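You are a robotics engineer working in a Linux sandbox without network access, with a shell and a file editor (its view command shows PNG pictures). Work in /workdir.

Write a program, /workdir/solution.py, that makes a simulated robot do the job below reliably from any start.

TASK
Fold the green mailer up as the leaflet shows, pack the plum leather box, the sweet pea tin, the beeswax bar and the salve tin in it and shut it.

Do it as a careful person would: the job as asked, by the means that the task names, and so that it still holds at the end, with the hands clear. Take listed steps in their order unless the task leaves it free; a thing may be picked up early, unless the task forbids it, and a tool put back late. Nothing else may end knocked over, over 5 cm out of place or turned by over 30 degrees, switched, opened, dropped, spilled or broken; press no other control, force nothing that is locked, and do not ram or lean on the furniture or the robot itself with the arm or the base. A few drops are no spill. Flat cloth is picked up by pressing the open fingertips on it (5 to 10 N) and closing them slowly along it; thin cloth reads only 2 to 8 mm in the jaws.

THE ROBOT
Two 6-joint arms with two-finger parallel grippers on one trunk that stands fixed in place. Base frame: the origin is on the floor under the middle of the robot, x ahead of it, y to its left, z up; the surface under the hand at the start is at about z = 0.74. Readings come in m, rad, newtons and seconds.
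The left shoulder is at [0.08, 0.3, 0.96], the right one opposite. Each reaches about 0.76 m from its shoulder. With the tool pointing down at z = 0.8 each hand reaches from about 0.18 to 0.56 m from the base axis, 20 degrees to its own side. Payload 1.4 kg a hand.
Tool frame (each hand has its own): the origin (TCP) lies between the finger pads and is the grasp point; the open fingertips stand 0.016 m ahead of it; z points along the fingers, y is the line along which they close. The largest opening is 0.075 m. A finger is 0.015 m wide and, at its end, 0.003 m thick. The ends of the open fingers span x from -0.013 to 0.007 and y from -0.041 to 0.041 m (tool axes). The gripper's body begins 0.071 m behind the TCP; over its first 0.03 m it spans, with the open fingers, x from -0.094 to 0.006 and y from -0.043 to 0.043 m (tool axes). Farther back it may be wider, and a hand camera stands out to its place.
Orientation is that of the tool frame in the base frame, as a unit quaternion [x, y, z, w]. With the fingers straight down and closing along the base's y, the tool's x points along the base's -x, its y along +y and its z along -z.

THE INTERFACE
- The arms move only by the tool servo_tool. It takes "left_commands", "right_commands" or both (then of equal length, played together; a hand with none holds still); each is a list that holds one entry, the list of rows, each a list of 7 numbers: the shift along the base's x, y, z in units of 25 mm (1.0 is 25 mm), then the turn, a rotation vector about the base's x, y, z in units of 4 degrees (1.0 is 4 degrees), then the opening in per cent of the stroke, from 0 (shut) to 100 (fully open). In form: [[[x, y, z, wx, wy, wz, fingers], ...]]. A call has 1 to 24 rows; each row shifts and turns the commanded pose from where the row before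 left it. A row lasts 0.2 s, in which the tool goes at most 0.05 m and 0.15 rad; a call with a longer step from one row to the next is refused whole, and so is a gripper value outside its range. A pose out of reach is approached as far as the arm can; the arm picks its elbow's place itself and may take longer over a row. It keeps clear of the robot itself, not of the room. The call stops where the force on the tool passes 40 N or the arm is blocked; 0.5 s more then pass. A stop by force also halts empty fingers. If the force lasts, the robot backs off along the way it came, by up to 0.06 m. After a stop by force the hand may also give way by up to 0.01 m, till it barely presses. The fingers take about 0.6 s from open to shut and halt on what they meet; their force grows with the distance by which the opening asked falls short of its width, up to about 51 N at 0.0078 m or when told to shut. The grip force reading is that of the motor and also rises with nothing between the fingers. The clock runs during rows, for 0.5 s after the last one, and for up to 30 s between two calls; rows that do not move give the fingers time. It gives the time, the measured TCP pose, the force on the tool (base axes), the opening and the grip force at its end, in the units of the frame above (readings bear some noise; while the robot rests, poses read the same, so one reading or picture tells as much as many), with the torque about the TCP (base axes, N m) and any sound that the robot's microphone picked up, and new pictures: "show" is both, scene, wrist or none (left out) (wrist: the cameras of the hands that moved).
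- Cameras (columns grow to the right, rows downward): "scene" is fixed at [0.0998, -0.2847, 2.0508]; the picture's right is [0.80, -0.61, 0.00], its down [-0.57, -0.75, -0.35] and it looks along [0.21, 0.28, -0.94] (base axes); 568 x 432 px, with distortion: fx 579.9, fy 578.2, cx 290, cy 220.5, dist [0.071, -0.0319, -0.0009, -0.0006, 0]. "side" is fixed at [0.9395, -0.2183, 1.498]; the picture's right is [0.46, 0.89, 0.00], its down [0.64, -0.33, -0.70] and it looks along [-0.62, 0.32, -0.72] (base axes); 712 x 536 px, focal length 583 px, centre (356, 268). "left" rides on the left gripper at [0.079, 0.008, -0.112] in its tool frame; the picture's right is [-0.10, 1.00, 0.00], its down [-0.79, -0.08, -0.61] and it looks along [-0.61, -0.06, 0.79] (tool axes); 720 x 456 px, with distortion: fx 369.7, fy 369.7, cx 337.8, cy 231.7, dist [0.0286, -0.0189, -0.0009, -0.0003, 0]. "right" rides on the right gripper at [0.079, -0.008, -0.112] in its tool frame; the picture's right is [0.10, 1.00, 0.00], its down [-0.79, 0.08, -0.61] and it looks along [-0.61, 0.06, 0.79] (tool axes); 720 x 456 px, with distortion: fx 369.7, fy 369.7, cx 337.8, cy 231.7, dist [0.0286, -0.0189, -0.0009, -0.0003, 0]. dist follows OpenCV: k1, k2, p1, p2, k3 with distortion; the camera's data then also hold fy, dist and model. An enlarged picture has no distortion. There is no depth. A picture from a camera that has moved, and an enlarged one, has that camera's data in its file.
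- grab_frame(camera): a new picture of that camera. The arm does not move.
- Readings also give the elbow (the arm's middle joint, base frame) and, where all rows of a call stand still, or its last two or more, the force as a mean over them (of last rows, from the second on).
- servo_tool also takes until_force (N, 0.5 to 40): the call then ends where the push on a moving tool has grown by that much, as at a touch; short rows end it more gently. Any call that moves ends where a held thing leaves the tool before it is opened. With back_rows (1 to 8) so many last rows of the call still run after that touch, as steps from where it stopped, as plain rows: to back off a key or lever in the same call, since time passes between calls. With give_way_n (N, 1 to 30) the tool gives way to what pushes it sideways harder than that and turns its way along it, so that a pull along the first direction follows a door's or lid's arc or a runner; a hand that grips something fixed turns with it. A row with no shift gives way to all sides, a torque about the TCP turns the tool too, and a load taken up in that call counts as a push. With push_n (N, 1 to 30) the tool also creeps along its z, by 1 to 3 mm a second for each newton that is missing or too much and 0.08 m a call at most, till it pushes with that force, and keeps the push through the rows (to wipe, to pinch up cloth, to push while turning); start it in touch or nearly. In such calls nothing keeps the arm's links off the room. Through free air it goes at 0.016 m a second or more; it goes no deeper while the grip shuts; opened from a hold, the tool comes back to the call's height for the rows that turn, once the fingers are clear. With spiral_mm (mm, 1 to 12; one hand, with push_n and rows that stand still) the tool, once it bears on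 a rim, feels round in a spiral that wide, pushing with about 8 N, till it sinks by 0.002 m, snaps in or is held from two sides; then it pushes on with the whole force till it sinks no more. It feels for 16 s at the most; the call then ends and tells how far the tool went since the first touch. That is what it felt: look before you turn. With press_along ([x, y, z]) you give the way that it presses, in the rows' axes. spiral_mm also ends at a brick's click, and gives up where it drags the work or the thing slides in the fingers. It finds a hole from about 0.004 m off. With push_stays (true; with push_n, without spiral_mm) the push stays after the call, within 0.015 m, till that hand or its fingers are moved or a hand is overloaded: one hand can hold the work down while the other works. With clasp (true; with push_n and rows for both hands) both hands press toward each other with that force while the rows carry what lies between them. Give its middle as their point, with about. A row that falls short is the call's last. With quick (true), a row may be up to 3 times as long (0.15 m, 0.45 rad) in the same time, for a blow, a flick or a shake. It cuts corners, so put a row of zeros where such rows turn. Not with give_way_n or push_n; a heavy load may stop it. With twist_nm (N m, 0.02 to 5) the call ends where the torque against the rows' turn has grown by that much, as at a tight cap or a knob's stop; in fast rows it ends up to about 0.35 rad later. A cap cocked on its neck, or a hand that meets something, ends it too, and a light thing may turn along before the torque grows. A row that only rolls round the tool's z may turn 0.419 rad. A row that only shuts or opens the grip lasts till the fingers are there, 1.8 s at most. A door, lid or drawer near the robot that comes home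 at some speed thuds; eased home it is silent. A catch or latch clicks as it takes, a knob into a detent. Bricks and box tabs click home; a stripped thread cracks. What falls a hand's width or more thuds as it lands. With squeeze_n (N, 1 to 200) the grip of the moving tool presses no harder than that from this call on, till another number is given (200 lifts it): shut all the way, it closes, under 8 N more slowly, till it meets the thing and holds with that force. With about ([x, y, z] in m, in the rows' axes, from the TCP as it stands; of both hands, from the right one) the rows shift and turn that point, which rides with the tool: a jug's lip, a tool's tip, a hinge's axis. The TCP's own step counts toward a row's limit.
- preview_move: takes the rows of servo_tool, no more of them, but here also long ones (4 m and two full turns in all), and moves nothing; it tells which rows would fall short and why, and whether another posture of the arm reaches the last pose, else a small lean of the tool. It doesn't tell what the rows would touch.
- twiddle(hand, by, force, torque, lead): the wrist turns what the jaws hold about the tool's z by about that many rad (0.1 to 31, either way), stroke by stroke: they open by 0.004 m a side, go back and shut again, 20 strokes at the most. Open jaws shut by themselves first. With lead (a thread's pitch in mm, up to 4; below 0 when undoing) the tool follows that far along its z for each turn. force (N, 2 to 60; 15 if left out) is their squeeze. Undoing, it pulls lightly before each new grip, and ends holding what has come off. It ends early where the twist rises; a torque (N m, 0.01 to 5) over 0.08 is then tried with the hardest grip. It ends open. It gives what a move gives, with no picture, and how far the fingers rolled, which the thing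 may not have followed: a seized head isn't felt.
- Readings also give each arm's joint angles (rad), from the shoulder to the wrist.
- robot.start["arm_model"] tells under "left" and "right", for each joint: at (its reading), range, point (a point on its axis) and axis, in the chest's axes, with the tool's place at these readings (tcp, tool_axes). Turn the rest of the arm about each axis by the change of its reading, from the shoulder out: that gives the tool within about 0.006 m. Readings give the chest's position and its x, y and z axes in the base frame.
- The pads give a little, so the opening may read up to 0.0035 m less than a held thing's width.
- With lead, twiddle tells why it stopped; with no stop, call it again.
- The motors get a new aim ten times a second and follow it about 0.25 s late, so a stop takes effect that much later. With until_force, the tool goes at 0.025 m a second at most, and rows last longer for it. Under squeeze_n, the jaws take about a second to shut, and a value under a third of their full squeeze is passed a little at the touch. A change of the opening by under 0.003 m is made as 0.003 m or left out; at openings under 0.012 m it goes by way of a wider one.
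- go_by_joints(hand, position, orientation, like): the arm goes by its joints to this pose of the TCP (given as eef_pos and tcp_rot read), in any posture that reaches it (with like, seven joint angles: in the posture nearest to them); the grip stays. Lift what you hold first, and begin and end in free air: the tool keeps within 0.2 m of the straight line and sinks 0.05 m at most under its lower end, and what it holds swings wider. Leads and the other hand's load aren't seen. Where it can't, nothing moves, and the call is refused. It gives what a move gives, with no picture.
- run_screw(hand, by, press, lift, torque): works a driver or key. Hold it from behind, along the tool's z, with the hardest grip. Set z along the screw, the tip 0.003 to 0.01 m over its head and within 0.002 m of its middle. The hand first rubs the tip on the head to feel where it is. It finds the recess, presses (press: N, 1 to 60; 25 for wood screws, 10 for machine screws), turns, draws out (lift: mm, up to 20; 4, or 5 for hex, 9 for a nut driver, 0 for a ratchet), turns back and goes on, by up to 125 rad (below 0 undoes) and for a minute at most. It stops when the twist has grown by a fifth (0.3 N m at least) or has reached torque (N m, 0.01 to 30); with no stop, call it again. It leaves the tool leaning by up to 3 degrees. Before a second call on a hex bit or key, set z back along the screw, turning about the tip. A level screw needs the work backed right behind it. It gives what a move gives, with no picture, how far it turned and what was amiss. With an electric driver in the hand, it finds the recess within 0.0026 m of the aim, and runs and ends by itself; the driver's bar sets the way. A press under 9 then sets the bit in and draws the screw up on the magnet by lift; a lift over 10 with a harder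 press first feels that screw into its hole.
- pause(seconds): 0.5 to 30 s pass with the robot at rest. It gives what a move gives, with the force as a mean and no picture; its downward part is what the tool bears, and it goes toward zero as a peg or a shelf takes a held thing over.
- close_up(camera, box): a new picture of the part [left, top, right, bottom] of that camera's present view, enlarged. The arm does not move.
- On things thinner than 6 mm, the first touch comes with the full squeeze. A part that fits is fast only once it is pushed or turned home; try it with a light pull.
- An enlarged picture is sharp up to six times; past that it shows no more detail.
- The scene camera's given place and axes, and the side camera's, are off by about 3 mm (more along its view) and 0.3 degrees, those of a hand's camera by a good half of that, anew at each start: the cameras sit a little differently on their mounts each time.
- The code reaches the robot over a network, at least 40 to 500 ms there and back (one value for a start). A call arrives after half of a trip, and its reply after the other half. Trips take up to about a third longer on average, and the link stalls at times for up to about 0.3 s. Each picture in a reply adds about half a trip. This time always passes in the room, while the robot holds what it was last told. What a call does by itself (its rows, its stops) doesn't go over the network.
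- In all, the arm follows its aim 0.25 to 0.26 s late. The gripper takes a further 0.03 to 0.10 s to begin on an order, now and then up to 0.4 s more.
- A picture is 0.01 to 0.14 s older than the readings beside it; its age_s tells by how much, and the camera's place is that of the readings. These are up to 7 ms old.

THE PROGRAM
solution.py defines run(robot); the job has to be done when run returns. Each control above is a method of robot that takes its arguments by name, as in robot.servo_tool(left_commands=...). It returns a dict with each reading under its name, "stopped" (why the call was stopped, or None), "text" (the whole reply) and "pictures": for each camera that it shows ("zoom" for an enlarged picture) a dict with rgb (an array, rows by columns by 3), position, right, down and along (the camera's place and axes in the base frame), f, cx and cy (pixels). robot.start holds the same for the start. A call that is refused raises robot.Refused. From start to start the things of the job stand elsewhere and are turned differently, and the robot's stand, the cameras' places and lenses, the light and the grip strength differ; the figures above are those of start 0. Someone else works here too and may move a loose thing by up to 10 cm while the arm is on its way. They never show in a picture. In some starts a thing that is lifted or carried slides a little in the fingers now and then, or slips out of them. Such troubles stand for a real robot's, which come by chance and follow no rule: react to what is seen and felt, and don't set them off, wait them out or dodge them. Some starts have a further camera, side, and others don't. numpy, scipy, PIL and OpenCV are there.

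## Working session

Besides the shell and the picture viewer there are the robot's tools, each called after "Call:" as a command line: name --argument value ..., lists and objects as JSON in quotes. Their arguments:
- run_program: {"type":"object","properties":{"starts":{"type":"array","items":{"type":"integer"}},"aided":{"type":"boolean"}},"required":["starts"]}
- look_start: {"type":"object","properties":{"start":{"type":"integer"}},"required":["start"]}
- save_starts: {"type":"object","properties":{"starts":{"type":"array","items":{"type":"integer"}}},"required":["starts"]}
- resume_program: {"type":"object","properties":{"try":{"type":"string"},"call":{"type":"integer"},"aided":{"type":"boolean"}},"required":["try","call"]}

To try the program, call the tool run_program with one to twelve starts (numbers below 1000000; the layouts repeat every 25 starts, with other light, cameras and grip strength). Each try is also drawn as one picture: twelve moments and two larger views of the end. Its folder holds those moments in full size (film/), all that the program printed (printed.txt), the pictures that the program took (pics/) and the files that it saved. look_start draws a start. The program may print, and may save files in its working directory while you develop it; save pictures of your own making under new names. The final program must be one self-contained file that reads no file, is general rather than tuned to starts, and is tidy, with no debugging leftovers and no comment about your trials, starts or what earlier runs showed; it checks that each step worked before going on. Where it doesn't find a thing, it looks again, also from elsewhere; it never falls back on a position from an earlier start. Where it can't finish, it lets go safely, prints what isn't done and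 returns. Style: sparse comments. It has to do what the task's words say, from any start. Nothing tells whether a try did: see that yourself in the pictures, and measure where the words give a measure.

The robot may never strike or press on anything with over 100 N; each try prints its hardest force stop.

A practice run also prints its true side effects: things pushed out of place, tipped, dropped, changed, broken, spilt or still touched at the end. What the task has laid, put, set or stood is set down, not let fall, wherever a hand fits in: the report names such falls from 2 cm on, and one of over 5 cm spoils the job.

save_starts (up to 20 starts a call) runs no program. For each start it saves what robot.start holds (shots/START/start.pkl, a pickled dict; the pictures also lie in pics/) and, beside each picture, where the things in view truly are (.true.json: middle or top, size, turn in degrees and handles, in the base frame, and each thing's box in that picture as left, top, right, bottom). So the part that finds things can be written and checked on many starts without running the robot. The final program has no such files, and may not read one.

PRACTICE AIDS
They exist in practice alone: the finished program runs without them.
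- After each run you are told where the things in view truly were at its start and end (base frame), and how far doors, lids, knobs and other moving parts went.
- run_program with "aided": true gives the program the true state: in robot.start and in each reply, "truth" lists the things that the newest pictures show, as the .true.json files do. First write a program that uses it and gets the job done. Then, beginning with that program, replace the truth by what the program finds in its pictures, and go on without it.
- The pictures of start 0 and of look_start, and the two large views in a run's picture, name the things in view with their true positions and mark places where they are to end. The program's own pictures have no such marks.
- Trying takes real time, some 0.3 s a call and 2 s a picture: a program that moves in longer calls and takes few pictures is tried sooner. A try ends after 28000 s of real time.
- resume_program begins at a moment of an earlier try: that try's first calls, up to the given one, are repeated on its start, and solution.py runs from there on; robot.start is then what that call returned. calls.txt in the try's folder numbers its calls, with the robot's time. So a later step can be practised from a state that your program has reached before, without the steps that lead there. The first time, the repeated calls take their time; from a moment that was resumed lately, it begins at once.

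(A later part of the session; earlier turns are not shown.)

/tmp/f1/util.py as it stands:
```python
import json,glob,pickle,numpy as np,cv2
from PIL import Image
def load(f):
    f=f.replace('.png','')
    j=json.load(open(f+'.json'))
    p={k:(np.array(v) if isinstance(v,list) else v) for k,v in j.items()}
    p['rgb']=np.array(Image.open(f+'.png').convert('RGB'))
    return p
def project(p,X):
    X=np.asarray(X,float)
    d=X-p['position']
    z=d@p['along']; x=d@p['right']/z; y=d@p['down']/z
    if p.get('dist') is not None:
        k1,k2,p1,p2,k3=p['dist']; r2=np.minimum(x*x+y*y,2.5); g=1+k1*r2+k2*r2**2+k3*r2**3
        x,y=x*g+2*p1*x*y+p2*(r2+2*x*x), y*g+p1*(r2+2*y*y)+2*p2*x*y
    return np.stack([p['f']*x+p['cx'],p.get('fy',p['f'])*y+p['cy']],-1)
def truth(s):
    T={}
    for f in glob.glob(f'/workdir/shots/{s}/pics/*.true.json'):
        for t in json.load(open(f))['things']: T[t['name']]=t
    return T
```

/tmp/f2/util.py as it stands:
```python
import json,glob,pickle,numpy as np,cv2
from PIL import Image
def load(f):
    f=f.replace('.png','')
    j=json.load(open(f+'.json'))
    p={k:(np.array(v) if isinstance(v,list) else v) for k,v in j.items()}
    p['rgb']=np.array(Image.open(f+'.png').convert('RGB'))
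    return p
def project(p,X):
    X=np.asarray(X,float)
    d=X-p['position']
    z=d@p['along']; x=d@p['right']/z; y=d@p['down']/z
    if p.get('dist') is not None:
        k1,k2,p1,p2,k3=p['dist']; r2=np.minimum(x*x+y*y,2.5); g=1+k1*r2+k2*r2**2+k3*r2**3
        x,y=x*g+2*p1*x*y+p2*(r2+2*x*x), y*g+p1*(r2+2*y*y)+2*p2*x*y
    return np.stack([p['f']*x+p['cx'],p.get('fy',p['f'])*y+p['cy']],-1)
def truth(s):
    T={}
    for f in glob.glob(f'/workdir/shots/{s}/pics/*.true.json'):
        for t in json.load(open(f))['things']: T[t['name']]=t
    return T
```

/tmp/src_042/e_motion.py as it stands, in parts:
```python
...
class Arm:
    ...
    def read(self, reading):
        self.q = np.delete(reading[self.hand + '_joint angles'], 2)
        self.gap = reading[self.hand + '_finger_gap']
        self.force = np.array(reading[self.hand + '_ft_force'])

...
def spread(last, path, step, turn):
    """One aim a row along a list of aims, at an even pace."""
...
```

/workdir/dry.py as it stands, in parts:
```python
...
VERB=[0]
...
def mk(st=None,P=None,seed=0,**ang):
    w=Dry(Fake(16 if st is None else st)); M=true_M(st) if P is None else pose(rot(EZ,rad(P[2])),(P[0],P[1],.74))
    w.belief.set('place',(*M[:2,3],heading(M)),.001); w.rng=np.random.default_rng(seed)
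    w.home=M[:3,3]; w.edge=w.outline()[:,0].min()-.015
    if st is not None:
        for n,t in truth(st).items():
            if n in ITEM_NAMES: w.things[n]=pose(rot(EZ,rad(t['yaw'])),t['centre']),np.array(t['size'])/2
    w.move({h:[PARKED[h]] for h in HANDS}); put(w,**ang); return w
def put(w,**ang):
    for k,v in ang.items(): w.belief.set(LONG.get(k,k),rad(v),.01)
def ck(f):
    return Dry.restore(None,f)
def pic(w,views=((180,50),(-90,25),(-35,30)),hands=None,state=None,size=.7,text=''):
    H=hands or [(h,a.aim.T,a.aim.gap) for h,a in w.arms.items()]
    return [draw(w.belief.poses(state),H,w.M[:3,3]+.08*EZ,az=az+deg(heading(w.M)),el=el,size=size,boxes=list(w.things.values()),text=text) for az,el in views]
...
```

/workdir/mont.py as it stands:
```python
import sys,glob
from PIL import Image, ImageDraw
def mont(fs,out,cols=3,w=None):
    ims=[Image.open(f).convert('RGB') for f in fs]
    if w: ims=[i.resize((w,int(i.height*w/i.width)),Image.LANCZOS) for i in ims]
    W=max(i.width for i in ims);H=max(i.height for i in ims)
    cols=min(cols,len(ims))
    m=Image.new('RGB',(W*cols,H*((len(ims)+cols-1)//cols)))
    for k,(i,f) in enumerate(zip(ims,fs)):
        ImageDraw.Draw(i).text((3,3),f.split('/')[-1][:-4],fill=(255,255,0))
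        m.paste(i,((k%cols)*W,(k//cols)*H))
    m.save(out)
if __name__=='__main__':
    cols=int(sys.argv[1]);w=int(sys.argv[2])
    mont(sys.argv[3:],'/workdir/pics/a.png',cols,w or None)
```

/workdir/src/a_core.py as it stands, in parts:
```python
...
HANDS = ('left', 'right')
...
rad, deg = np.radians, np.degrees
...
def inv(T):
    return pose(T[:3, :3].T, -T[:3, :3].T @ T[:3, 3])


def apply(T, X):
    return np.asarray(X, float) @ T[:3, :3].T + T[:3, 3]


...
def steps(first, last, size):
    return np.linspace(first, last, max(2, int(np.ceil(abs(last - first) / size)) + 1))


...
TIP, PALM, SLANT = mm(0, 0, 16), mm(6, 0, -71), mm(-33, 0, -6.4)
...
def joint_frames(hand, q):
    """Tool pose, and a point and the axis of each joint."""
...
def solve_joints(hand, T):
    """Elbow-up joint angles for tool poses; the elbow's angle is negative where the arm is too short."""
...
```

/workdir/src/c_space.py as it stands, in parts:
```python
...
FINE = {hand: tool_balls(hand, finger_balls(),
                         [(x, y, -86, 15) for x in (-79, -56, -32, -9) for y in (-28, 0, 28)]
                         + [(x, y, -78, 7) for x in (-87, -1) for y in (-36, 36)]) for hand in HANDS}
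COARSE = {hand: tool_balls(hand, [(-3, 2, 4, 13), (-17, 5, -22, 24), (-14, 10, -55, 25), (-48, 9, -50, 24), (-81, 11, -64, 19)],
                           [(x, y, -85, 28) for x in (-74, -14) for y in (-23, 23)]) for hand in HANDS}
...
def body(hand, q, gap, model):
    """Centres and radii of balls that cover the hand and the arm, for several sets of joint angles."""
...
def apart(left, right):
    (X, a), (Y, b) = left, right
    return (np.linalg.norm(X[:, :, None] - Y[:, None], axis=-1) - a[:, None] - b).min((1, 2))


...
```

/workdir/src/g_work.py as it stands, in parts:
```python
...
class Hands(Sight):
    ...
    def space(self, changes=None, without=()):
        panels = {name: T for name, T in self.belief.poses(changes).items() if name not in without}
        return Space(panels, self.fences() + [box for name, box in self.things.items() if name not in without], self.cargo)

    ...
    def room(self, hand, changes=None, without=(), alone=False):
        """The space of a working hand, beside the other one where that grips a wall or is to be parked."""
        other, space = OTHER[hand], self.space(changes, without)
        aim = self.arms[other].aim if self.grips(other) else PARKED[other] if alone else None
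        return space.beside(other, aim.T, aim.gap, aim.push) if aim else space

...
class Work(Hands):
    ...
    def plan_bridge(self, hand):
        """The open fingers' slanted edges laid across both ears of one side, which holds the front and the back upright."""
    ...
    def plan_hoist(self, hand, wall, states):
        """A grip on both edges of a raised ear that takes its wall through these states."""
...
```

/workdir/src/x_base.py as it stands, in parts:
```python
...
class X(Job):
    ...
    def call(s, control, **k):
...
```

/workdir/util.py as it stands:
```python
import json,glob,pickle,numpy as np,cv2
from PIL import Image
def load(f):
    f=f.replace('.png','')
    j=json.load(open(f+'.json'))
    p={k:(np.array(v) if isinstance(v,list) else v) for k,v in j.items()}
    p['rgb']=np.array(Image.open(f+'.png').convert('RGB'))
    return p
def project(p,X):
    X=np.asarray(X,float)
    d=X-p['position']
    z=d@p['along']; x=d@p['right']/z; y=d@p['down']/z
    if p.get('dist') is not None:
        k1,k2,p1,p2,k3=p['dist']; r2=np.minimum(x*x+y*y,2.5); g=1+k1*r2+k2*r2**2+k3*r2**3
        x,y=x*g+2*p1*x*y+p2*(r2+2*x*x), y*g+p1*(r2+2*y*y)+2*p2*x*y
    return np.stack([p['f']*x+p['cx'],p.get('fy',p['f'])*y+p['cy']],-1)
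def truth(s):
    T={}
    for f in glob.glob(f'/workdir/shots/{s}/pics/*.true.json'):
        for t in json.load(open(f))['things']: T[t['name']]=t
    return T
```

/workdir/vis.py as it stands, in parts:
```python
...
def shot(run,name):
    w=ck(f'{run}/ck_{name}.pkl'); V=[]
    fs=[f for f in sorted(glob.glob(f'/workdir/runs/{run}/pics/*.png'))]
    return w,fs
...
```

```bash
cd /workdir; cat > t1b.py <<'E'
from dry import *
VERB[0]=1
for P in ((.39,0,0),(.37,.05,0),(.42,-.05,-3),(.385,.09,2)):
    w=mk(None,P); put(w,Lbe=18,Rbe=18)
    for hand in HANDS:
        for a in (65,72,80,88):
            w.plan_hoist(hand,'back',[{'back':b} for b in steps(0,a,12)])
    print()
E
python3 t1b.py; for s in 3; do grep -v "^   spot\|^   seek\|^   plan\|CHECKP" runs/042_start$s/log.txt | cut -c1-210 | sed -n '/STEP 5/,$p' | head -150; done
```

```text
wall clock 08:54:13
   hoist left back 65 0 (1, 0)
   hoist left back 72 59 (1, 0)
   hoist left back 80 410 (-1, 16)
   hoist left back 88 404 (1, -8)
   hoist right back 65 0 (1, 0)
   hoist right back 72 59 (-1, 0)
   hoist right back 80 410 (1, 16)
   hoist right back 88 404 (-1, -8)

wall clock 08:54:13
   hoist left back 65 0 (1, 0)
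   hoist left back 72 100 (1, -8)
   hoist left back 80 401 (-1, -8)
   hoist left back 88 451 (-1, 24)
   hoist right back 65 0 (-1, 0)
   hoist right back 72 45 (-1, 8)
   hoist right back 80 506 (1, 40)
   hoist right back 88 401 (-1, -8)

wall clock 08:54:13
   hoist left back 65 0 (-1, 8)
   hoist left back 72 45 (1, 8)
   hoist left back 80 460 (-1, 32)
   hoist left back 88 461 (1, 16)
   hoist right back 65 0 (-1, 0)
   hoist right back 72 74 (-1, 0)
   hoist right back 80 426 (-1, 40)
   hoist right back 88 465 (-1, -8)

wall clock 08:54:13
   hoist left back 65 0 (1, 0)
   hoist left back 72 211 (1, -8)
   hoist left back 80 506 (-1, 40)
   hoist left back 88 470 (-1, 40)
   hoist right back 65 0 (-1, 8)
   hoist right back 72 45 (-1, 8)
   hoist right back 80 545 (1, 32)
   hoist right back 88 470 (1, 40)

STEP 5 start the front wall 1 place [ 0.382  0.051 -0.505] left None
   hoist left front 55 54 (-1, 24)
   hoist left front 48 0 (-1, 16)
   across left 0 0.0 (((0.088), 0), 1, (0, 0, 0.0))
   hoist right front 55 148 (1, 32)
   hoist right front 48 95 (1, 32)
   hoist right front 41 95 (1, 32)
   across right 0 0.0 (((-0.088), 0), -1, (0, 0, 0.0))
66 144s l [-26, 193, 35] e[-1, 1, 2] F[1, 0, -2] g70  
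67 151s l [-83, 156, 38] e[6, 3, 1] F[4, -1, -2] g50 r [-49, -85, 35] e[1, -21, 2] F[-4, -3, 0] g70  
68 152s l [-88, 154, 37] e[0, 1, 0] F[4, 0, -2] g50 r [-53, -62, 33] e[-2, 2, 1] F[-4, -4, 1] g70  
69 154s r [-53, -63, 12] e[-3, 1, 1] F[0, 0, 1] g70  
70 157s r [-53, -61, 4] e[-3, 3, 1] F[-2, -2, 21] g70  
   LOOK [104, 84] 71 157s dM [-7.7, 0.0] 0.5  Lbe:-2 Lfe:1 Rbe:-7 Rfe:1 Rwing:1 back:73 front:1 lid:1
72 159s l [-88, 153, 9] e[0, 0, -1] F[0, -1, 1] g50  
73 160s l [-87, 152, 2] e[1, 0, -1] F[0, 0, 6] g50  
74 162s l [-90, 145, 1] e[-2, 3, -1] F[-2, 6, 3] g51  
   miss [-2.1  2.8 -1.4]
75 164s l [-89, 126, 45] e[1, -2, 1] F[0, 3, -3] g51  
   MID 76 164s dM [-7.7, 0.0] 0.5  Lbe:-2? Lfe:49(1) Rbe:-7 Rfe:1 Rwing:1? back:73 lid:1?
      force left [-0.1 -4.3 -3.1] ff [-0.  -4.4 -1.3]
77 166s l [-91, 143, 74] e[-1, 1, 1] F[0, -1, -2] g50  
   LOOK [874, 805] 81 166s dM [-6.6, 0.1] 0.5  Lbe:-2? Lfe:21 Rbe:-7 Rfe:1 Rwing:1? back:73 lid:1?
   hoist left front 55 53 (-1, 24)
   hoist left front 48 0 (-1, 16)
82 171s r [-50, -62, 34] e[0, 2, 1] F[0, 1, -2] g70  
83 175s l [-99, 131, 46] e[1, 1, 1] F[3, -1, 0] g75 r [-71, -353, 175] e[-3, -1, 1] F[4, 2, 0] g40  
   LOOK [108, 100] 84 175s dM [-6.7, -0.6] 0.5  Lbe:-2 Lfe:21 Rbe:-7 Rfe:1 Rwing:1? back:73 lid:1
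85 177s l [-99, 130, 28] e[1, 0, 1] F[1, 0, 2] g75  
86 178s l [-101, 131, 12] e[-1, 0, 0] F[0, 0, 2] g75  
87 180s l [-102, 131, 4] e[-2, 0, -1] F[0, 0, 2] g75  
88 182s l [-101, 131, 4] e[-1, 0, -1] F[-1, -1, 3] g60  
89 186s l [-88, 131, 28] e[-1, 1, -1] F[-6, 0, 3] g60  
   MID 90 186s dM [-8.7, -1.6] -0.5  Lbe:-2 Lfe:21 Rbe:-7? Rfe:1? Rwing:1? back:71 front:47(0) lid:1
      force left [ 0.3 -0.  -1.2] ff [ 0.   0.  -1.3]
   LOOK [591, 546] 94 186s dM [-6.5, -0.7] -0.5  Lbe:-2 Lfe:21 Rbe:-7? Rfe:1? Rwing:1? back:71 front:47 lid:1
STEP 6 stand the front wall up 1 place [ 0.379  0.051 -0.518] left ear
   grip right 0 4
96 192s r [-118, -74, 71] e[-2, -1, -2] F[1, 0, 3] g40  
   LOOK [136, 114] 97 192s dM [-5.8, -0.4] -0.4  Lbe:-2 Lfe:21 Rbe:-7? Rfe:1 Rwing:1? back:71 front:47 lid:1
98 194s r [-107, -71, 54] e[0, -3, -2] F[-2, -3, 2] g40  
99 196s r [-94, -63, 29] e[-1, -3, -2] F[-2, -3, 2] g40  
100 198s r [-86, -66, 35] e[-1, -5, -1] F[-4, -3, -2] g7  
101 199s l [-87, 132, 34] e[-3, 0, 5] F[-1, 1, 2] g60  
102 201s l [-88, 131, 35] e[-4, 0, 6] F[1, 0, 3] g75  
103 203s l [-11, 150, 36] e[29, 2, -29] F[-5, 1, 2] g75  
104 206s r [-68, -63, 40] e[1, -3, -1] F[-2, -1, 14] g2  
   LOOK [642, 574] 108 206s dM [-6.2, -0.3] -0.4  Lbe:-2 Lfe:22 Rbe:-7? Rfe:1 Rwing:1? back:71?(68) front:85 lid:1?
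STEP 7 fold the left front ear 1 place [0.38  0.051 0.428] right front
109 214s l [-72, 149, 54] e[-1, 0, 0] F[1, 0, 3] g0  
   LOOK [120, 111] 110 214s dM [-7.1, 0.0] -0.6  Lbe:-2 Lfe:22 Rbe:-7? Rfe:1 Rwing:1? back:69 front:85 lid:1?
111 217s l [-59, 148, 39] e[-2, 0, -1] F[-3, 0, 3] g0  
112 219s l [-56, 65, 38] e[-7, 0, -2] F[-1, 1, 2] g0  
   MID 113 219s dM [-7.1, 0.0] -0.6  Lbe:-2 Lfe:169(23) Rbe:-7? Rfe:1 Rwing:1? back:69 front:85 lid:1?
      force left [-0.   0.6  0.6] ff [-1.4 -0.6 -0.1]
114 222s l [-31, 144, 57] e[0, -1, 1] F[0, -2, -2] g0  
   LOOK [677, 629] 118 222s dM [-6.1, -0.3] -0.4  Lbe:-2 Lfe:90 Rbe:-7? Rfe:1 Rwing:1? back:69? front:85 lid:1?
STEP 8 fold the left back ear 1 place [0.38  0.051 0.408] right front
119 230s l [106, 149, 40] e[-1, 0, -2] F[-9, 0, 2] g0  
   LOOK [134, 128] 120 230s dM [-7.4, -0.6] -0.4  Lbe:-2 Lfe:90 Rbe:-7? Rfe:1 Rwing:1? back:69? front:85 lid:1?
121 233s l [87, 151, 19] e[-1, 1, -3] F[8, 1, -3] g0  
122 236s l [62, 65, 33] e[4, 0, 0] F[3, 1, -2] g0  
   MID 123 236s dM [-7.4, -0.6] -0.4  Lbe:159(-2) Lfe:90 Rbe:-7? Rfe:1 Rwing:1? back:58(68) front:85
      force left [0.2 0.2 0.6] ff [ 1.3 -0.6 -0.5]
124 239s l [37, 134, 59] e[-2, 1, -2] F[0, 0, -1] g0  
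   LOOK [759, 667] 128 239s dM [-6.1, -0.2] -0.4  Lbe:84 Lfe:90 Rbe:-7? Rfe:1 Rwing:1? back:58? front:85
STEP 9 raise the back wall 1 place [0.38  0.051 0.417] right front
129 247s l [178, 128, 83] e[4, -1, -18] F[4, 1, -1] g0  
   LOOK [86, 3] 130 247s dM [-6.1, -0.2] -0.4  Lbe:84 Lfe:90? Rbe:-7 Rfe:1 Rwing:1? back:58 front:85
   LOOK [756, 598] 134 247s dM [-6.0, -0.3] -0.4  Lbe:84(82) Lfe:90?(88) Lwing:0(7) Rbe:-7 Rfe:1 Rwing:1? back:58 front:85
135 254s l [174, 104, 129] e[0, 0, 3] F[-6, 0, -2] g0  
136 257s l [66, 106, 163] e[10, 2, -2] F[6, 0, -1] g0  
   MID 137 257s dM [-7.0, -0.3] 0.6 tilt7 Lbe:84(82) Lfe:90(88) Lwing:6 Rbe:-7 Rfe:1 Router:2(-1) Rwing:1? back:92(58) front:92(86) lid:10(1) tuck:-1
      force left [-3.9 -0.3 -0.1] ff [-0.9 -0.  -0.1]
138 260s l [188, 129, 103] e[12, 6, -15] F[0, 0, 0] g0  
   LOOK [688, 544] 142 260s dM [-5.3, -0.5] 0.3  Lbe:84?(82) Lfe:90(88) Lwing:2 Rbe:-7 Rfe:1 Rwing:1? back:74 front:86 lid:1 tuck:-1
STEP 10 brace the walls 1 place [0.379 0.052 0.66 ] right front
   bridge left 2 (50, -0.01, 10)
143 271s l [-11, 72, 100] e[-36, -2, -9] F[-4, 0, -1] g65 stopped in row 15 (left hand): the arm was blocked; the commanded pose is now the measured ['stops so far: 1']
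TROUBLE Stopped('a hand was held up (stopped in row 15 (left hand): the arm was blocked; the commanded pose is now the measured one)') 
   LOOK [713, 368] 147 271s dM [16.9, -0.4] -3.1 tilt3 Lbe:84(14) Lfe:90 Lwing:2?(6) Rbe:-6 Rfe:1 Router:2(-0) Rwing:1?(-7) back:69 front:79(83) lid:1?(5) tuck:-1?
STEP 11 fold the left back ear 2 place [ 0.403  0.042 -5.924] right front
148 285s l [99, 160, 47] e[11, 2, 6] F[1, 0, 2] g0  ['stops so far: 1']
   LOOK [117, 32] 149 285s dM [-2.9, 7.5] 0.9 tilt2 Lbe:84(13) Lfe:90(86) Lwing:1(6) Rbe:-6? Rfe:2 Rtop:1 Rwing:1?(-7) back:69?(67) front:80(82) lid:1?(5) tuck:-1?
   LOOK [751, 549] 153 285s dM [-4.5, 0.8] 0.2 tilt2 Lbe:84 Lfe:90(92) Louter:0(4) Ltop:0(-6) Lwing:1 Rbe:-6? Rfe:2 Rtop:1 Rwing:1? back:69?(64) front:80(78) lid:1? tuck:-1?
154 303s l [87, 152, 33] e[12, 1, 6] F[8, 1, -4] g0  ['stops so far: 1']
155 305s l [75, 66, 41] e[17, 2, 7] F[3, 1, -2] g0  ['stops so far: 1']
   MID 156 305s dM [-5.5, 0.7] 0.2 tilt2 Lbe:162(83) Lfe:90(92) Louter:0(4) Ltop:0(-6) Lwing:1 Rbe:-6? Rfe:2 Rtop:1 Rwing:1? back:54(64) front:80(78) tuck:-1?
      force left [ 0.5 -1.7 -2.4] ff [ 1.3 -0.6 -0.5]
157 308s l [48, 140, 62] e[11, 1, 6] F[-1, -1, -2] g0  ['stops so far: 1']
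   LOOK [694, 446] 161 308s dM [-5.7, -0.2] 0.1 tilt2 Lbe:90 Lfe:90(92) Louter:0(4) Ltop:0(-6) Lwing:1 Rbe:-6? Rfe:1 Rtop:1 Rwing:1? back:54?(51) front:80(78) tuck:-1?
STEP 12 raise the back wall 2 place [ 0.405  0.049 -5.063] right front
162 320s l [188, 110, 150] e[-3, -3, -4] F[5, 0, 0] g0  ["left hand out of reach, approached as far as the arm can: row 12 (row 12: the arm can't take that pose from this posture; short by 0.01 m and 0.017 ra",
TROUBLE Stopped('a hand was held up (out of reach)') 
   LOOK [654, 398] 167 320s dM [-7.1, -0.2] 0.1 tilt2 Lbe:90 Lfe:90(92) Louter:0?(4) Ltop:0?(-6) Lwing:1 Rbe:-6? Rfe:1 Rinner:1 Rtop:1 Rwing:1? back:54(50) front:81(79) lid:-0(3) tuck:-1
STEP 13 raise the back wall 3 place [ 0.404  0.049 -5.06 ] right front
   steer left 120.24288721648811
168 329s l [188, 113, 147] e[-2, 1, -7] F[-1, 0, 0] g0  ['stops so far: 1']
   LOOK [113, 76] 169 329s dM [-10.5, 0.1] 0.1 tilt2 Lbe:90 Lfe:90?(92) Louter:0?(3) Ltop:0?(-6) Lwing:1 Rbe:-6? Rfe:1 Rinner:1 Rtop:1 Rwing:1? back:54(51) front:82(79) lid:-1(3) tuck:-1
170 332s l [172, 84, 160] e[-31, -1, 35] F[-10, -1, 0] g0  ['stops so far: 1']
171 336s l [51, 89, 180] e[2, 4, -4] F[6, 1, -1] g0  ['stops so far: 1']
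   MID 172 336s dM [-26.6, -0.3] 2.1 tilt2 Lbe:90 Lfe:90?(92) Louter:0?(3) Ltop:0?(-6) Lwing:1 Rbe:-5 Rfe:1 Rinner:1? Rtop:1 Rwing:1 back:92(51) front:88(79) lid:10(3) tuck:-1
      force left [-1.6 -1.1 -0.8] ff [-1.1 -0.  -0.2]
173 340s l [180, 104, 198] e[-15, 0, 53] F[4, 1, 0] g0  ['stops so far: 1']
   LOOK [689, 457] 177 340s dM [-6.1, 0.8] 0.1  Lbe:90? Lfe:90(92) Linner:0?(3) Ltop:0?(-3) Lwing:1 Rbe:-5 Rfe:1 Rinner:1 Rtop:1 Rwing:1? back:73(72) front:86 lid:1 tuck:-1(4)
STEP 14 brace the walls 2 place [ 0.384  0.049 -3.094] right front
   bridge left 1 (45, -0.01, 10)
178 357s l [68, 91, 123] e[37, 20, 16] F[4, 9, 6] g65  ['stops so far: 1']
   LOOK [149, 5] 179 357s dM [-18.2, -7.0] 1.1  Lbe:90 Lfe:90?(92) Linner:0?(3) Ltop:0?(-3) Lwing:31(2) Rbe:-5? Rfe:1 Rinner:1? Rtop:1(3) Rwing:1 back:92(70) front:88 lid:19(1) tuck:-8(4)
   LOOK [560, 436] 183 357s dM [-7.2, 0.7] 0.0  Lbe:90(92) Lfe:90? Linner:0?(3) Ltop:0?(-3) Lwing:31(1) Rbe:-5? Rfe:1(6) Rinner:1? Rtop:1 Rwing:1(-9) back:92(103) front:88 lid:19(1) tuck:-8(7)
TROUBLE Failure('the mailer has moved') 
184 368s l [58, 108, 132] e[18, 6, 1] F[4, -1, -4] g66  ['stops so far: 1']
   LOOK [536, 268] 188 368s dM [1.5, 2.7] 0.4 tilt4 Lbe:90(95) Lfe:90?(93) Louter:0?(3) Ltop:0?(-5) Lwing:19(-2) Rbe:-5(-7) Rfe:1(5) Rinner:1? Router:1 Rtop:1 Rwing:1(-2) back:92(97) front:92(94) lid:12 tuck:-8
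STEP 15 brace the walls 3 place [0.354 0.05  2.609] right front
   bridge left 405 (40, 0.012, 10)
TROUBLE NoPlan('no hand can get at the ears') 
189 383s l [74, 104, 141] e[24, 6, 10] F[9, 0, 0] g66  ['stops so far: 1']
   LOOK [546, 275] 193 383s dM [0.9, 3.1] 0.0 tilt4 Lbe:90(93) Lfe:90?(94) Linner:0?(2) Louter:0?(2) Ltop:0?(-4) Lwing:20(-18) Rbe:-5?(-7) Rfe:1(5) Rinner:1? Router:1 Rtop:1 Rwing:1 back:92(96) front:92(94) lid
STEP 16 shift the mailer 1 place [0.348 0.055 4.971] right front
   slide right [0. 0. 0. 0. 0.]
194 400s l [10, 291, 168] e[29, 47, -7] F[4, 2, 1] g40  ['stops so far: 1']
195 403s l [-17, 243, 173] e[0, -4, -1] F[3, -1, 0] g40  ['stops so far: 1']
196 405s r [24, -44, 65] e[22, 21, 24] F[-5, -3, 1] g2  ['stops so far: 1']
197 407s r [12, -56, 49] e[11, 9, 8] F[0, 0, 2] g2  ['stops so far: 1']
   LOOK [850, 315] 201 407s dM [-8.2, -0.5] 0.1 tilt3 Lbe:90?(96) Lfe:90(96) Louter:0?(10) Ltop:0?(-5) Lwing:20?(26) Rbe:-5 Rfe:2(5) Rinner:1 Router:2 Rtop:1 Rwing:1 back:71(69) front:81(86) lid:8 tuck:-4?(2)
STEP 17 brace the walls 4 place [ 0.443  0.053 -8.051] right front
   bridge left 413 (36, 0.012, 0)
TROUBLE NoPlan('no hand can get at the ears') 
   LOOK [795, 366] 205 407s dM [-8.9, -0.6] -0.2 tilt3 Lbe:90?(62) Lfe:90 Louter:0?(9) Ltop:0?(-5) Lwing:20?(25) Rbe:-5 Rfe:2 Rinner:1 Router:2 Rtop:1 Rwing:1(3) back:71 front:81(84) lid:8 tuck:-4?(1)
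STEP 18 shift the mailer 2 place [ 0.443  0.05  -7.828] right front
   slide right [0. 0. 0. 0. 0.]
206 435s r [-104, -61, 66] e[24, 28, 24] F[4, 4, 0] g2  ['stops so far: 1']
207 437s r [-111, -73, 58] e[17, 16, 17] F[1, 1, 2] g2  ['stops so far: 1']
   LOOK [710, 184] 211 437s dM [-7.9, 4.8] 1.6 tilt6 Lbe:90?(63) Lfe:90 Linner:0(-3) Louter:0?(12) Ltop:0(-6) Lwing:20?(13) Rbe:-5(-16) Rfe:2 Rinner:1 Router:2(-4) Rtop:1 Rwing:1? back:71(73) front:77(86) lid:8
STEP 19 fold the left back ear 3 place [ 0.392  0.055 -0.643] right front
212 460s l [35, 150, 44] e[-3, 0, -2] F[1, -1, 2] g0  ['stops so far: 1']
   LOOK [149, 15] 213 460s dM [-10.0, 3.9] 1.7 tilt6 Lbe:90(63) Lfe:90 Linner:0(-4) Louter:0(14) Ltop:0(-7) Lwing:16(13) Rbe:-5?(-16) Rfe:2 Rinner:1? Router:2(-4) Rtop:1 Rwing:1? back:71?(73) front:77(86) lid:8
   LOOK [766, 206] 217 460s dM [-6.9, 6.4] 1.8 tilt6 Lbe:90(54) Lfe:90 Linner:0(-4) Louter:0(15) Ltop:0(-8) Lwing:16(29) Rbe:-5?(-12) Rfe:2 Rinner:1? Router:2(-5) Rtop:1 Rwing:1?(-3) back:71?(66) front:77(86) l
218 478s l [35, 132, 35] e[-3, 2, -2] F[-1, 2, 2] g0  ['stops so far: 1']
219 481s l [55, 65, 35] e[1, 0, 2] F[-4, 1, 3] g0  ['stops so far: 1']
   MID 220 481s dM [-7.9, 3.4] 1.8 tilt6 Lbe:162(54) Lfe:90 Linner:0(-4) Louter:0(15) Ltop:0(-8) Lwing:16(29) Rbe:-5?(-12) Rfe:2(3) Rinner:1? Router:2(-5) Rtop:1? Rwing:1?(-3) back:63(66) front:77(86) lid:7 tuc
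      force left [-0.2  0.1  0.9] ff [ 1.4 -0.6 -0.4]
221 483s l [26, 142, 49] e[0, 0, -1] F[3, -1, -2] g0  ['stops so far: 1']
   LOOK [761, 220] 225 483s dM [-0.8, -0.6] 1.4 tilt5 Lbe:93(55) Lfe:81(85) Linner:0(-3) Louter:0(14) Ltop:0(-8) Lwing:16(20) Rbe:-5?(-12) Rfe:2(3) Rinner:1? Router:2(-1) Rtop:1 Rwing:1?(-2) back:63?(57) front:
STEP 20 fold the left back ear 4 place [ 0.381  0.057 -0.358] right front
226 507s l [51, 156, 41] e[-2, 0, -1] F[-4, 1, 2] g0  ['stops so far: 1']
   LOOK [170, 88] 227 507s dM [-2.1, -0.3] 1.3 tilt5 Lbe:93(55) Lfe:81(85) Linner:0(-3) Louter:0(13) Ltop:0(-7) Lwing:16(20) Rbe:-5?(-10) Rfe:2(3) Rinner:1? Router:2(-0) Rtop:1 Rwing:1?(-2) back:63?(57) front:7
   LOOK [821, 261] 231 507s dM [-4.0, 2.1] 0.6 tilt5 Lbe:93(57) Lfe:81(79) Linner:0(-4) Louter:0(14) Ltop:0(-7) Lwing:16(19) Rbe:-5?(-9) Rfe:2 Rinner:1? Router:2 Rtop:1 Rwing:1?(-2) back:63?(58) front:78(88) li
232 527s l [51, 135, 40] e[-2, 0, -1] F[4, 1, -2] g0  ['stops so far: 1']
233 529s l [68, 67, 33] e[3, 2, -2] F[-4, 2, 3] g0  ['stops so far: 1']
```

```bash
cd /workdir; cat > t1b.py <<'E'
from dry import *
VERB[0]=1
w=ck('042_start3/ck_10.pkl')
plan=w.plan_bridge('left')
ways=w.ways({'left':plan.entry})
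h='left'; o=w.arms['right'].aim
sp=w.space(); ob=body('right',solve_joints('right',o.T),0,COARSE)
L,at=spread(w.arms[h].aim,ways[h],.045,.135); n=int(np.ceil(L))
H=[]
for k in range(n+1):
    a=at(k/n); q=solve_joints(h,a.T); X,r=body(h,q,a.gap,FINE); room=sp.room(X[0],np.full(len(r),.1))-r
    print(k,(apply(inv(w.M)@a.T,TIP)*1000).round(),round(a.gap*1000),'q',deg(q).round(),'room',round(room.min()*1000),room.argmin(),'arm',round(apart(body(h,q,a.gap,COARSE),ob)[0]*1000))
    H.append((h,a.T,a.gap))
ims=[]
for k in (0,n//2,14,n): ims+=pic(w,((150,30),(90,20)),[H[k],('right',o.T,0)],size=.8,text=str(k))
for i,m in enumerate(ims): (m if hasattr(m,'save') else Image.fromarray(m)).save(f'/tmp/p{i}.png')
E
python3 t1b.py; grep -n "def draw" -A3 dev.py; sed -n 143,146p runs/042_start3/calls.txt; grep -n "Q_MIN\|Q_MAX\|STIFFNESS =" src/a_core.py | head
```

```text
   bridge left 2 (50, -0.01, 10)
0 [-636. -129.   67.] 360 q [ 144.   92. -113.  241.  131.  -13.] room 163 102 arm 117
1 [165. 144. 118.] 0 q [-7. 64. 51. 74. 44. 74.] room 49 40 arm 223
2 [149. 163. 117.] 0 q [-10.  58.  63.  68.  43.  74.] room 43 12 arm 227
3 [127. 179. 116.] 0 q [-12.  53.  75.  63.  43.  74.] room 32 0 arm 228
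4 [100. 192. 114.] 0 q [-15.  47.  87.  57.  42.  74.] room 33 0 arm 226
5 [ 69. 200. 112.] 0 q [-18.  41.  99.  51.  42.  74.] room 49 1 arm 219
6 [ 33. 204. 110.] 0 q [-21.  35. 111.  46.  41.  74.] room 77 1 arm 207
7 [ 33. 171. 105.] 0 q [-15.  32. 117.  36.  41.  83.] room 62 1 arm 178
8 [ 35. 132. 104.] 0 q [ -8.  29. 121.  26.  41.  94.] room 38 4 arm 144
9 [ 33. 112. 105.] 0 q [ -5.  28. 124.  21.  41.  99.] room 31 5 arm 125
10 [ 31.  92. 107.] 0 q [ -1.  27. 126.  16.  41. 104.] room 30 19 arm 107
11 [ 27.  75. 109.] 3 q [  2.  26. 128.  12.  42. 109.] room 30 29 arm 91
12 [ 27.  75. 109.] 24 q [  2.  26. 128.  12.  42. 109.] room 28 29 arm 86
13 [ 27.  75. 109.] 45 q [  2.  26. 128.  12.  42. 109.] room 27 29 arm 78
14 [ 27.  75. 109.] 66 q [  2.  26. 128.  12.  42. 109.] room 28 29 arm 71
15:def draw(panels,hands,centre,az=-35,el=30,size=.6,boxes=(),W=480,text=''):
16-    """orthographic sketch; hands: list of (hand,T,gap)"""
17-    f=np.array([np.cos(rad(el))*np.cos(rad(az)),np.cos(rad(el))*np.sin(rad(az)),-np.sin(rad(el))]);r=unit(np.cross(f,EZ));d=np.cross(f,r)
18-    P=lambda X:np.round(np.c_[(X-centre)@r,(X-centre)@d]*W/size+(W/2,W*.45)).astype(np.int32)
143 270.6 s servo_tool
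144 270.8 s close_up
145 271.2 s close_up
146 271.6 s grab_frame
87:Q_MIN = np.array([-2.583, -1.536, 0.035, -1.536, 0.035, -2.059])
88:Q_MAX = np.array([3.019, 2.059, 3.054, 1.536, 3.107, 2.059])
89:STIFFNESS = np.array([80, 80, 80, 10, 10, 10.0])
147:    return np.min([np.minimum(q - Q_MIN, Q_MAX - q).min(-1), q[..., 2] - 0.5, q[..., 4] - 0.09], 0)
```

```bash
cd /workdir; python3 - <<'E'
import glob,re,json
L=open('runs/042_start3/calls.txt').read().split('\n')
print([l for l in L if l.split(' ')[0] in map(str,range(139,149))]); 
print(sorted(glob.glob('runs/042_start3/pics/*.png'))[95:150])
E
ls runs/042_start3/film
```

```text
['139 260.4 s close_up', '140 260.8 s close_up', '141 261.1 s grab_frame', '142 261.5 s grab_frame', '143 270.6 s servo_tool', '144 270.8 s close_up', '145 271.2 s close_up', '146 271.6 s grab_frame', '147 272.0 s grab_frame', '148 285.2 s servo_tool']
['runs/042_start3/pics/209_left.png', 'runs/042_start3/pics/210_right.png', 'runs/042_start3/pics/213_left.png', 'runs/042_start3/pics/214_zoom.png', 'runs/042_start3/pics/215_zoom.png', 'runs/042_start3/pics/216_left.png', 'runs/042_start3/pics/217_right.png', 'runs/042_start3/pics/219_zoom.png', 'runs/042_start3/pics/220_zoom.png', 'runs/042_start3/pics/221_left.png', 'runs/042_start3/pics/222_right.png', 'runs/042_start3/pics/225_zoom.png', 'runs/042_start3/pics/226_zoom.png', 'runs/042_start3/pics/227_left.png', 'runs/042_start3/pics/228_right.png', 'runs/042_start3/pics/234_zoom.png', 'runs/042_start3/pics/235_zoom.png', 'runs/042_start3/pics/236_left.png', 'runs/042_start3/pics/237_right.png', 'runs/042_start3/pics/238_zoom.png', 'runs/042_start3/pics/239_zoom.png', 'runs/042_start3/pics/240_left.png', 'runs/042_start3/pics/241_right.png', 'runs/042_start3/pics/245_zoom.png', 'runs/042_start3/pics/246_zoom.png',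 'runs/042_start3/pics/247_left.png', 'runs/042_start3/pics/248_right.png', 'runs/042_start3/pics/251_left.png', 'runs/042_start3/pics/252_zoom.png', 'runs/042_start3/pics/253_zoom.png', 'runs/042_start3/pics/254_left.png', 'runs/042_start3/pics/255_right.png', 'runs/042_start3/pics/258_zoom.png', 'runs/042_start3/pics/260_zoom.png', 'runs/042_start3/pics/261_zoom.png', 'runs/042_start3/pics/262_left.png', 'runs/042_start3/pics/263_right.png', 'runs/042_start3/pics/266_left.png', 'runs/042_start3/pics/267_zoom.png', 'runs/042_start3/pics/268_zoom.png', 'runs/042_start3/pics/269_left.png', 'runs/042_start3/pics/270_right.png', 'runs/042_start3/pics/274_zoom.png', 'runs/042_start3/pics/276_zoom.png', 'runs/042_start3/pics/277_zoom.png', 'runs/042_start3/pics/278_left.png', 'runs/042_start3/pics/279_right.png', 'runs/042_start3/pics/282_left.png', 'runs/042_start3/pics/283_zoom.png', 'runs/042_start3/pics/284_zoom.png', 'runs/042_start3/pics/285_left.png', 'runs/042_start3/pics/286_right.png', 'runs/042_start3/pics/289_zoom.png', 'runs/042_start3/pics/291_zoom.png', 'runs/042_start3/pics/292_zoom.png']
00_0s.png
01_31s.png
02_58s.png
03_90s.png
04_121s.png
05_151s.png
06_180s.png
07_230s.png
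08_303s.png
09_383s.png
10_485s.png
11_632s.png
```

```bash
cd /workdir; cat > pp.py <<'E'
"""pp.py RUN COLS W call... : montage of the pictures that these calls took"""
import sys,glob,subprocess
run=sys.argv[1]; P=[p for p in sorted(glob.glob(f'runs/{run}/pics/*.png'),key=lambda p:int(p.split('/')[-1].split('_')[0])) if '/000_' not in p]
C=[int(l.split()[0]) for l in open(f'runs/{run}/calls.txt') if l[0].isdigit() and l.split()[-1] in('close_up','grab_frame')]
C=C[-len(P):]
F=[P[C.index(int(n))] for n in sys.argv[4:]]; print(len(C),len(P),F)
subprocess.run(['python3','mont.py',*sys.argv[2:4],*F])
E
python3 pp.py 042_start3 2 700 140 145 181 182; grep -c . runs/042_start3/calls.txt;  ls runs/042_start3/pics/*.png | wc -l; grep -c "close_up\|grab" runs/042_start3/calls.txt
```

```text
153 153 ['runs/042_start3/pics/169_zoom.png', 'runs/042_start3/pics/174_zoom.png', 'runs/042_start3/pics/215_zoom.png', 'runs/042_start3/pics/216_left.png']
262
157
153
```

View /workdir/pics/a.png

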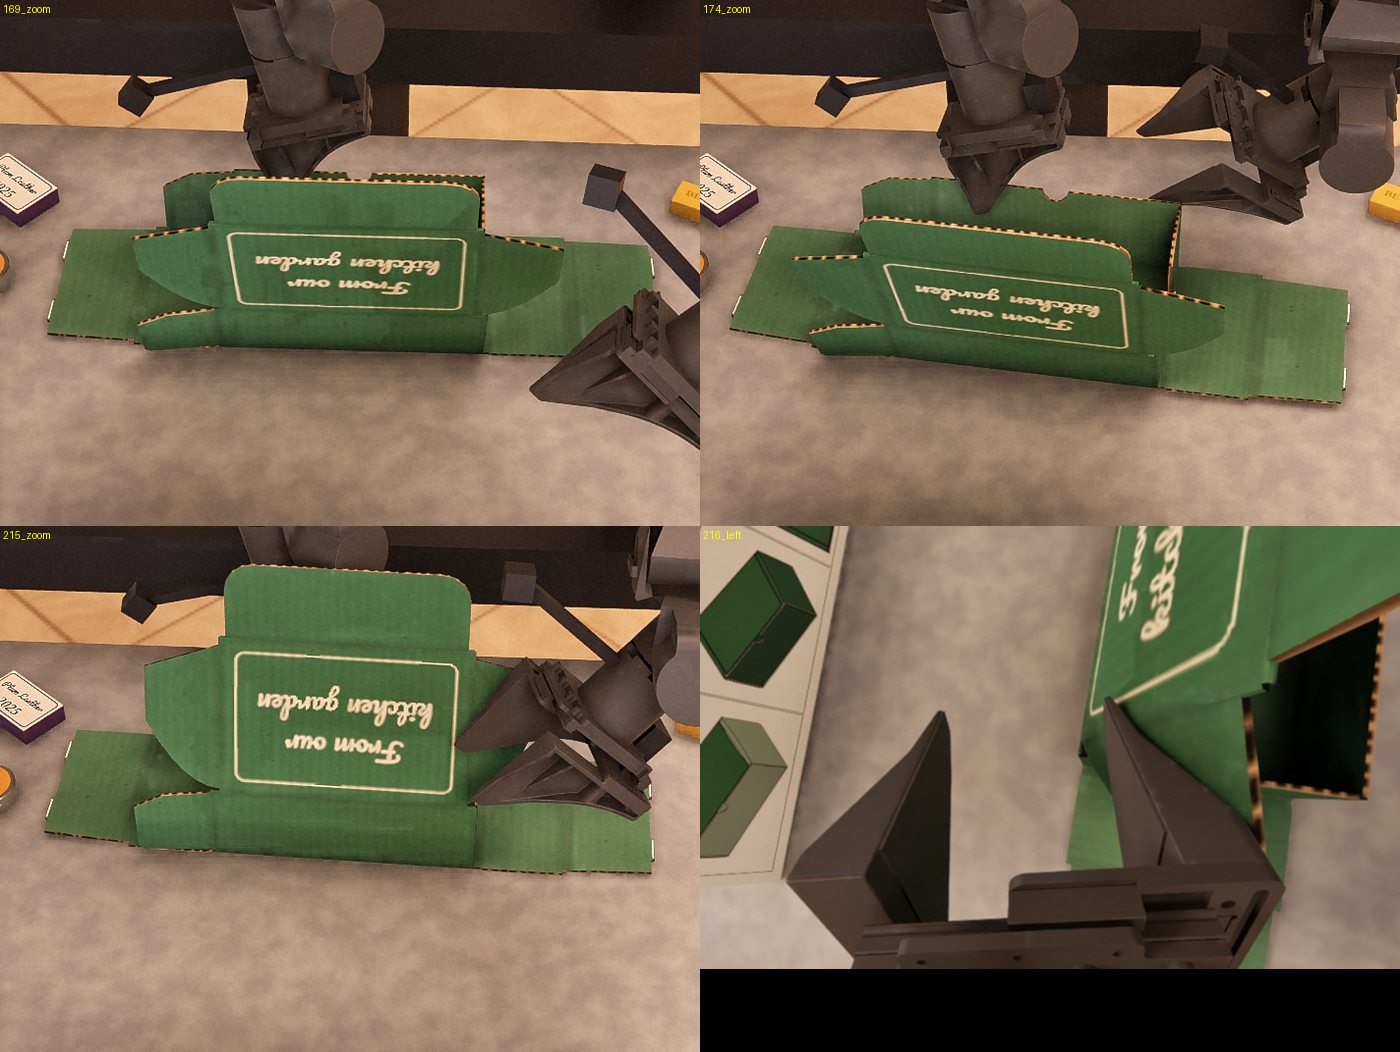

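```bash
cd /workdir; cat > t1b.py <<'E'
from dry import *
rows=[]
for run in sorted(glob.glob('runs/042_*')):
    D=pickle.load(open(run+'/data.pkl','rb'))
    for d in D:
        if len(d['rows'])<24 and not np.any(d['push']):
            h=d['h']; e=apply(joint_frames(h,d['q'])[0],TIP)-apply(joint_frames(h,d['wanted'])[0],TIP)
            rows.append((np.linalg.norm(e)*1000,run[9:],d['n'],h,e*1000,(d['q']-d['wanted'])*1000,(d['cmd']-d['q'])*1000,deg(d['q']),d['way'],np.array(d['rows'])[-4:,:3]*25))
E_=np.array([r[0] for r in rows]); print(len(E_),np.percentile(E_,[50,75,90,95,98]))
for r in rows:
    if r[0]>9 and not (r[1]=='start3' and r[2]>142): print(r[1],r[2],r[3],'e',r[4].round().astype(int),'dq',r[5].round().astype(int),'cmd-q',r[6].round().astype(int),'q',r[7].round().astype(int),'v',np.linalg.norm(r[9],axis=1).round().astype(int))
E
python3 t1b.py | cut -c1-200 | head -70
```

```text
728 [ 3.118  4.382  6.358  8.28  22.009]
start20 120 right e [ 23   0 -30] dq [  -1    3    8 -173    4   -5] cmd-q [ -5  22 -19  20   7  -5] q [ 3 62 74 86 67 89] v [19 19 21  1]
start20 278 left e [-3 20 -8] dq [-12   9  14  30  39  -5] cmd-q [ 18  12 -28 -16 -28  14] q [ 45  27 128  -6 120  41] v [11  8 13  3]
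start20 284 left e [ 6 20 -2] dq [-20   5   8  18  60  12] cmd-q [ 26 -25   5  -5 -49  -3] q [ 51  22 135  -6 125  49] v [10 10 10  1]
start20 314 left e [ 9 35 19] dq [-12 -58  21  50 151 -46] cmd-q [  14   78  -10  -64 -141   37] q [ 44  23 137 -16 127  35] v [5 0 0 0]
start20 317 left e [15 12 11] dq [-16 -13  -1 -23  68 -27] cmd-q [ 10  -6  13   9 -78  18] q [ 42  21 140 -21 122  35] v [18 11  1]
start23 58 right e [11 -2 13] dq [ -3  -6 -44   1  -3 -14] cmd-q [  3  35  28 -12 -11  24] q [ 0 78 52 23 12 12] v [6 4]
start23 62 right e [ 13 -14   8] dq [-27  -5 -27  -6   5 -13] cmd-q [33 34 11 -6  9 23] q [ 0 81 47 19 13 18] v [12  7  7  1]
start23 120 left e [ 20  -2 -19] dq [   2    2   -4 -117    3   -4] cmd-q [-8 23 -7 13  8 -6] q [ 4 60 73 87 72 94] v [17 20 21  1]
start23 210 right e [-4  2  8] dq [  7 -34  15  12  -4  12] cmd-q [ -5  55  -1 -26  15 -21] q [ 44  26 129 -14 116  34] v [7 0 0 0]
start23 248 left e [ 0 -5 10] dq [  9 -34   3  12  -1  11] cmd-q [ -8  54   9 -27  11 -20] q [ 33  22 138 -19 113  29] v [7 0 0 0]
start3 103 left e [ 29   1 -33] dq [  -5    7   -5 -180    7   -7] cmd-q [ -2  18  -6 -17   4  -2] q [ 2 61 74 88 75 92] v [20 20 21  1]
start3 129 left e [  4  -1 -18] dq [  3  30   6 -55   0   3] cmd-q [  4  -1 -22  -3 -14   6] q [-4 83 22 88 46 77] v [14 15 18  0]
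start3 138 left e [ 13   6 -16] dq [ -8  21   3 -92  11  -2] cmd-q [  1   8 -19 -15   3  -7] q [-4 82 19 88 47 77] v [28 20 33  1]
start7 60 left e [ -2   1 -12] dq [ -1  52 -60  22   3  -6] cmd-q [ -5 -23  44 -33  11  -4] q [-5 93 22 73 18 -9] v [9 9 8 2]
start7 75 left e [  97    6 -208] dq [   1 -166 1443 -896    6    4] cmd-q [ 2  1 -8  1  9  6] q [-4 87 25 76 18 11] v [15 18 18  0]
start7 81 left e [ 5  5 17] dq [-11 -40  24 -17 -10  13] cmd-q [17 11 -7  6 24 -3] q [-1 79 49 26 19 21] v [7 7 9 3]
start7 96 left e [  94    0 -219] dq [  -1 -164 1497 -943    3    3] cmd-q [  7  -1 -36  15  12   7] q [ 0 88 27 75 19  8] v [6 6 6 0]
start7 100 left e [-4  1 -9] dq [ -2   1  40 -24   0   8] cmd-q [ -4 -29 -25  35 -15 -18] q [-1 74 50 66 11 16] v [17 21 32  2]
start7 105 left e [-7  0 -8] dq [ 0 21 -5 29  4 -3] cmd-q [ -7   8 -11 -20  10  -7] q [-4 92 23 66 20  2] v [12 12  9  2]
start7 111 left e [14  4 31] dq [ -8 -74  22 -24   3   8] cmd-q [14 45 -6 14 12  2] q [ 0 81 40 43 21 13] v [7 7 7 3]
start7 121 left e [-7  2 -6] dq [ 1  2 27 -4  7 -5] cmd-q [  5 -20 -11  -7   3  -5] q [  8   6 113  69  88 -61] v [18 18 17  7]
start8 80 left e [-4 -1 -9] dq [  2  14   5   3   2 -10] cmd-q [ -8  14  11 -13  13   0] q [-2 77 52 38 21  3] v [7 7 5 3]
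start8 102 left e [-16  -4 -18] dq [  5  43   4  35 -16   8] cmd-q [-12 -14  12 -45  31 -18] q [-1 79 51 41 20  4] v [7 7 5 3]
```

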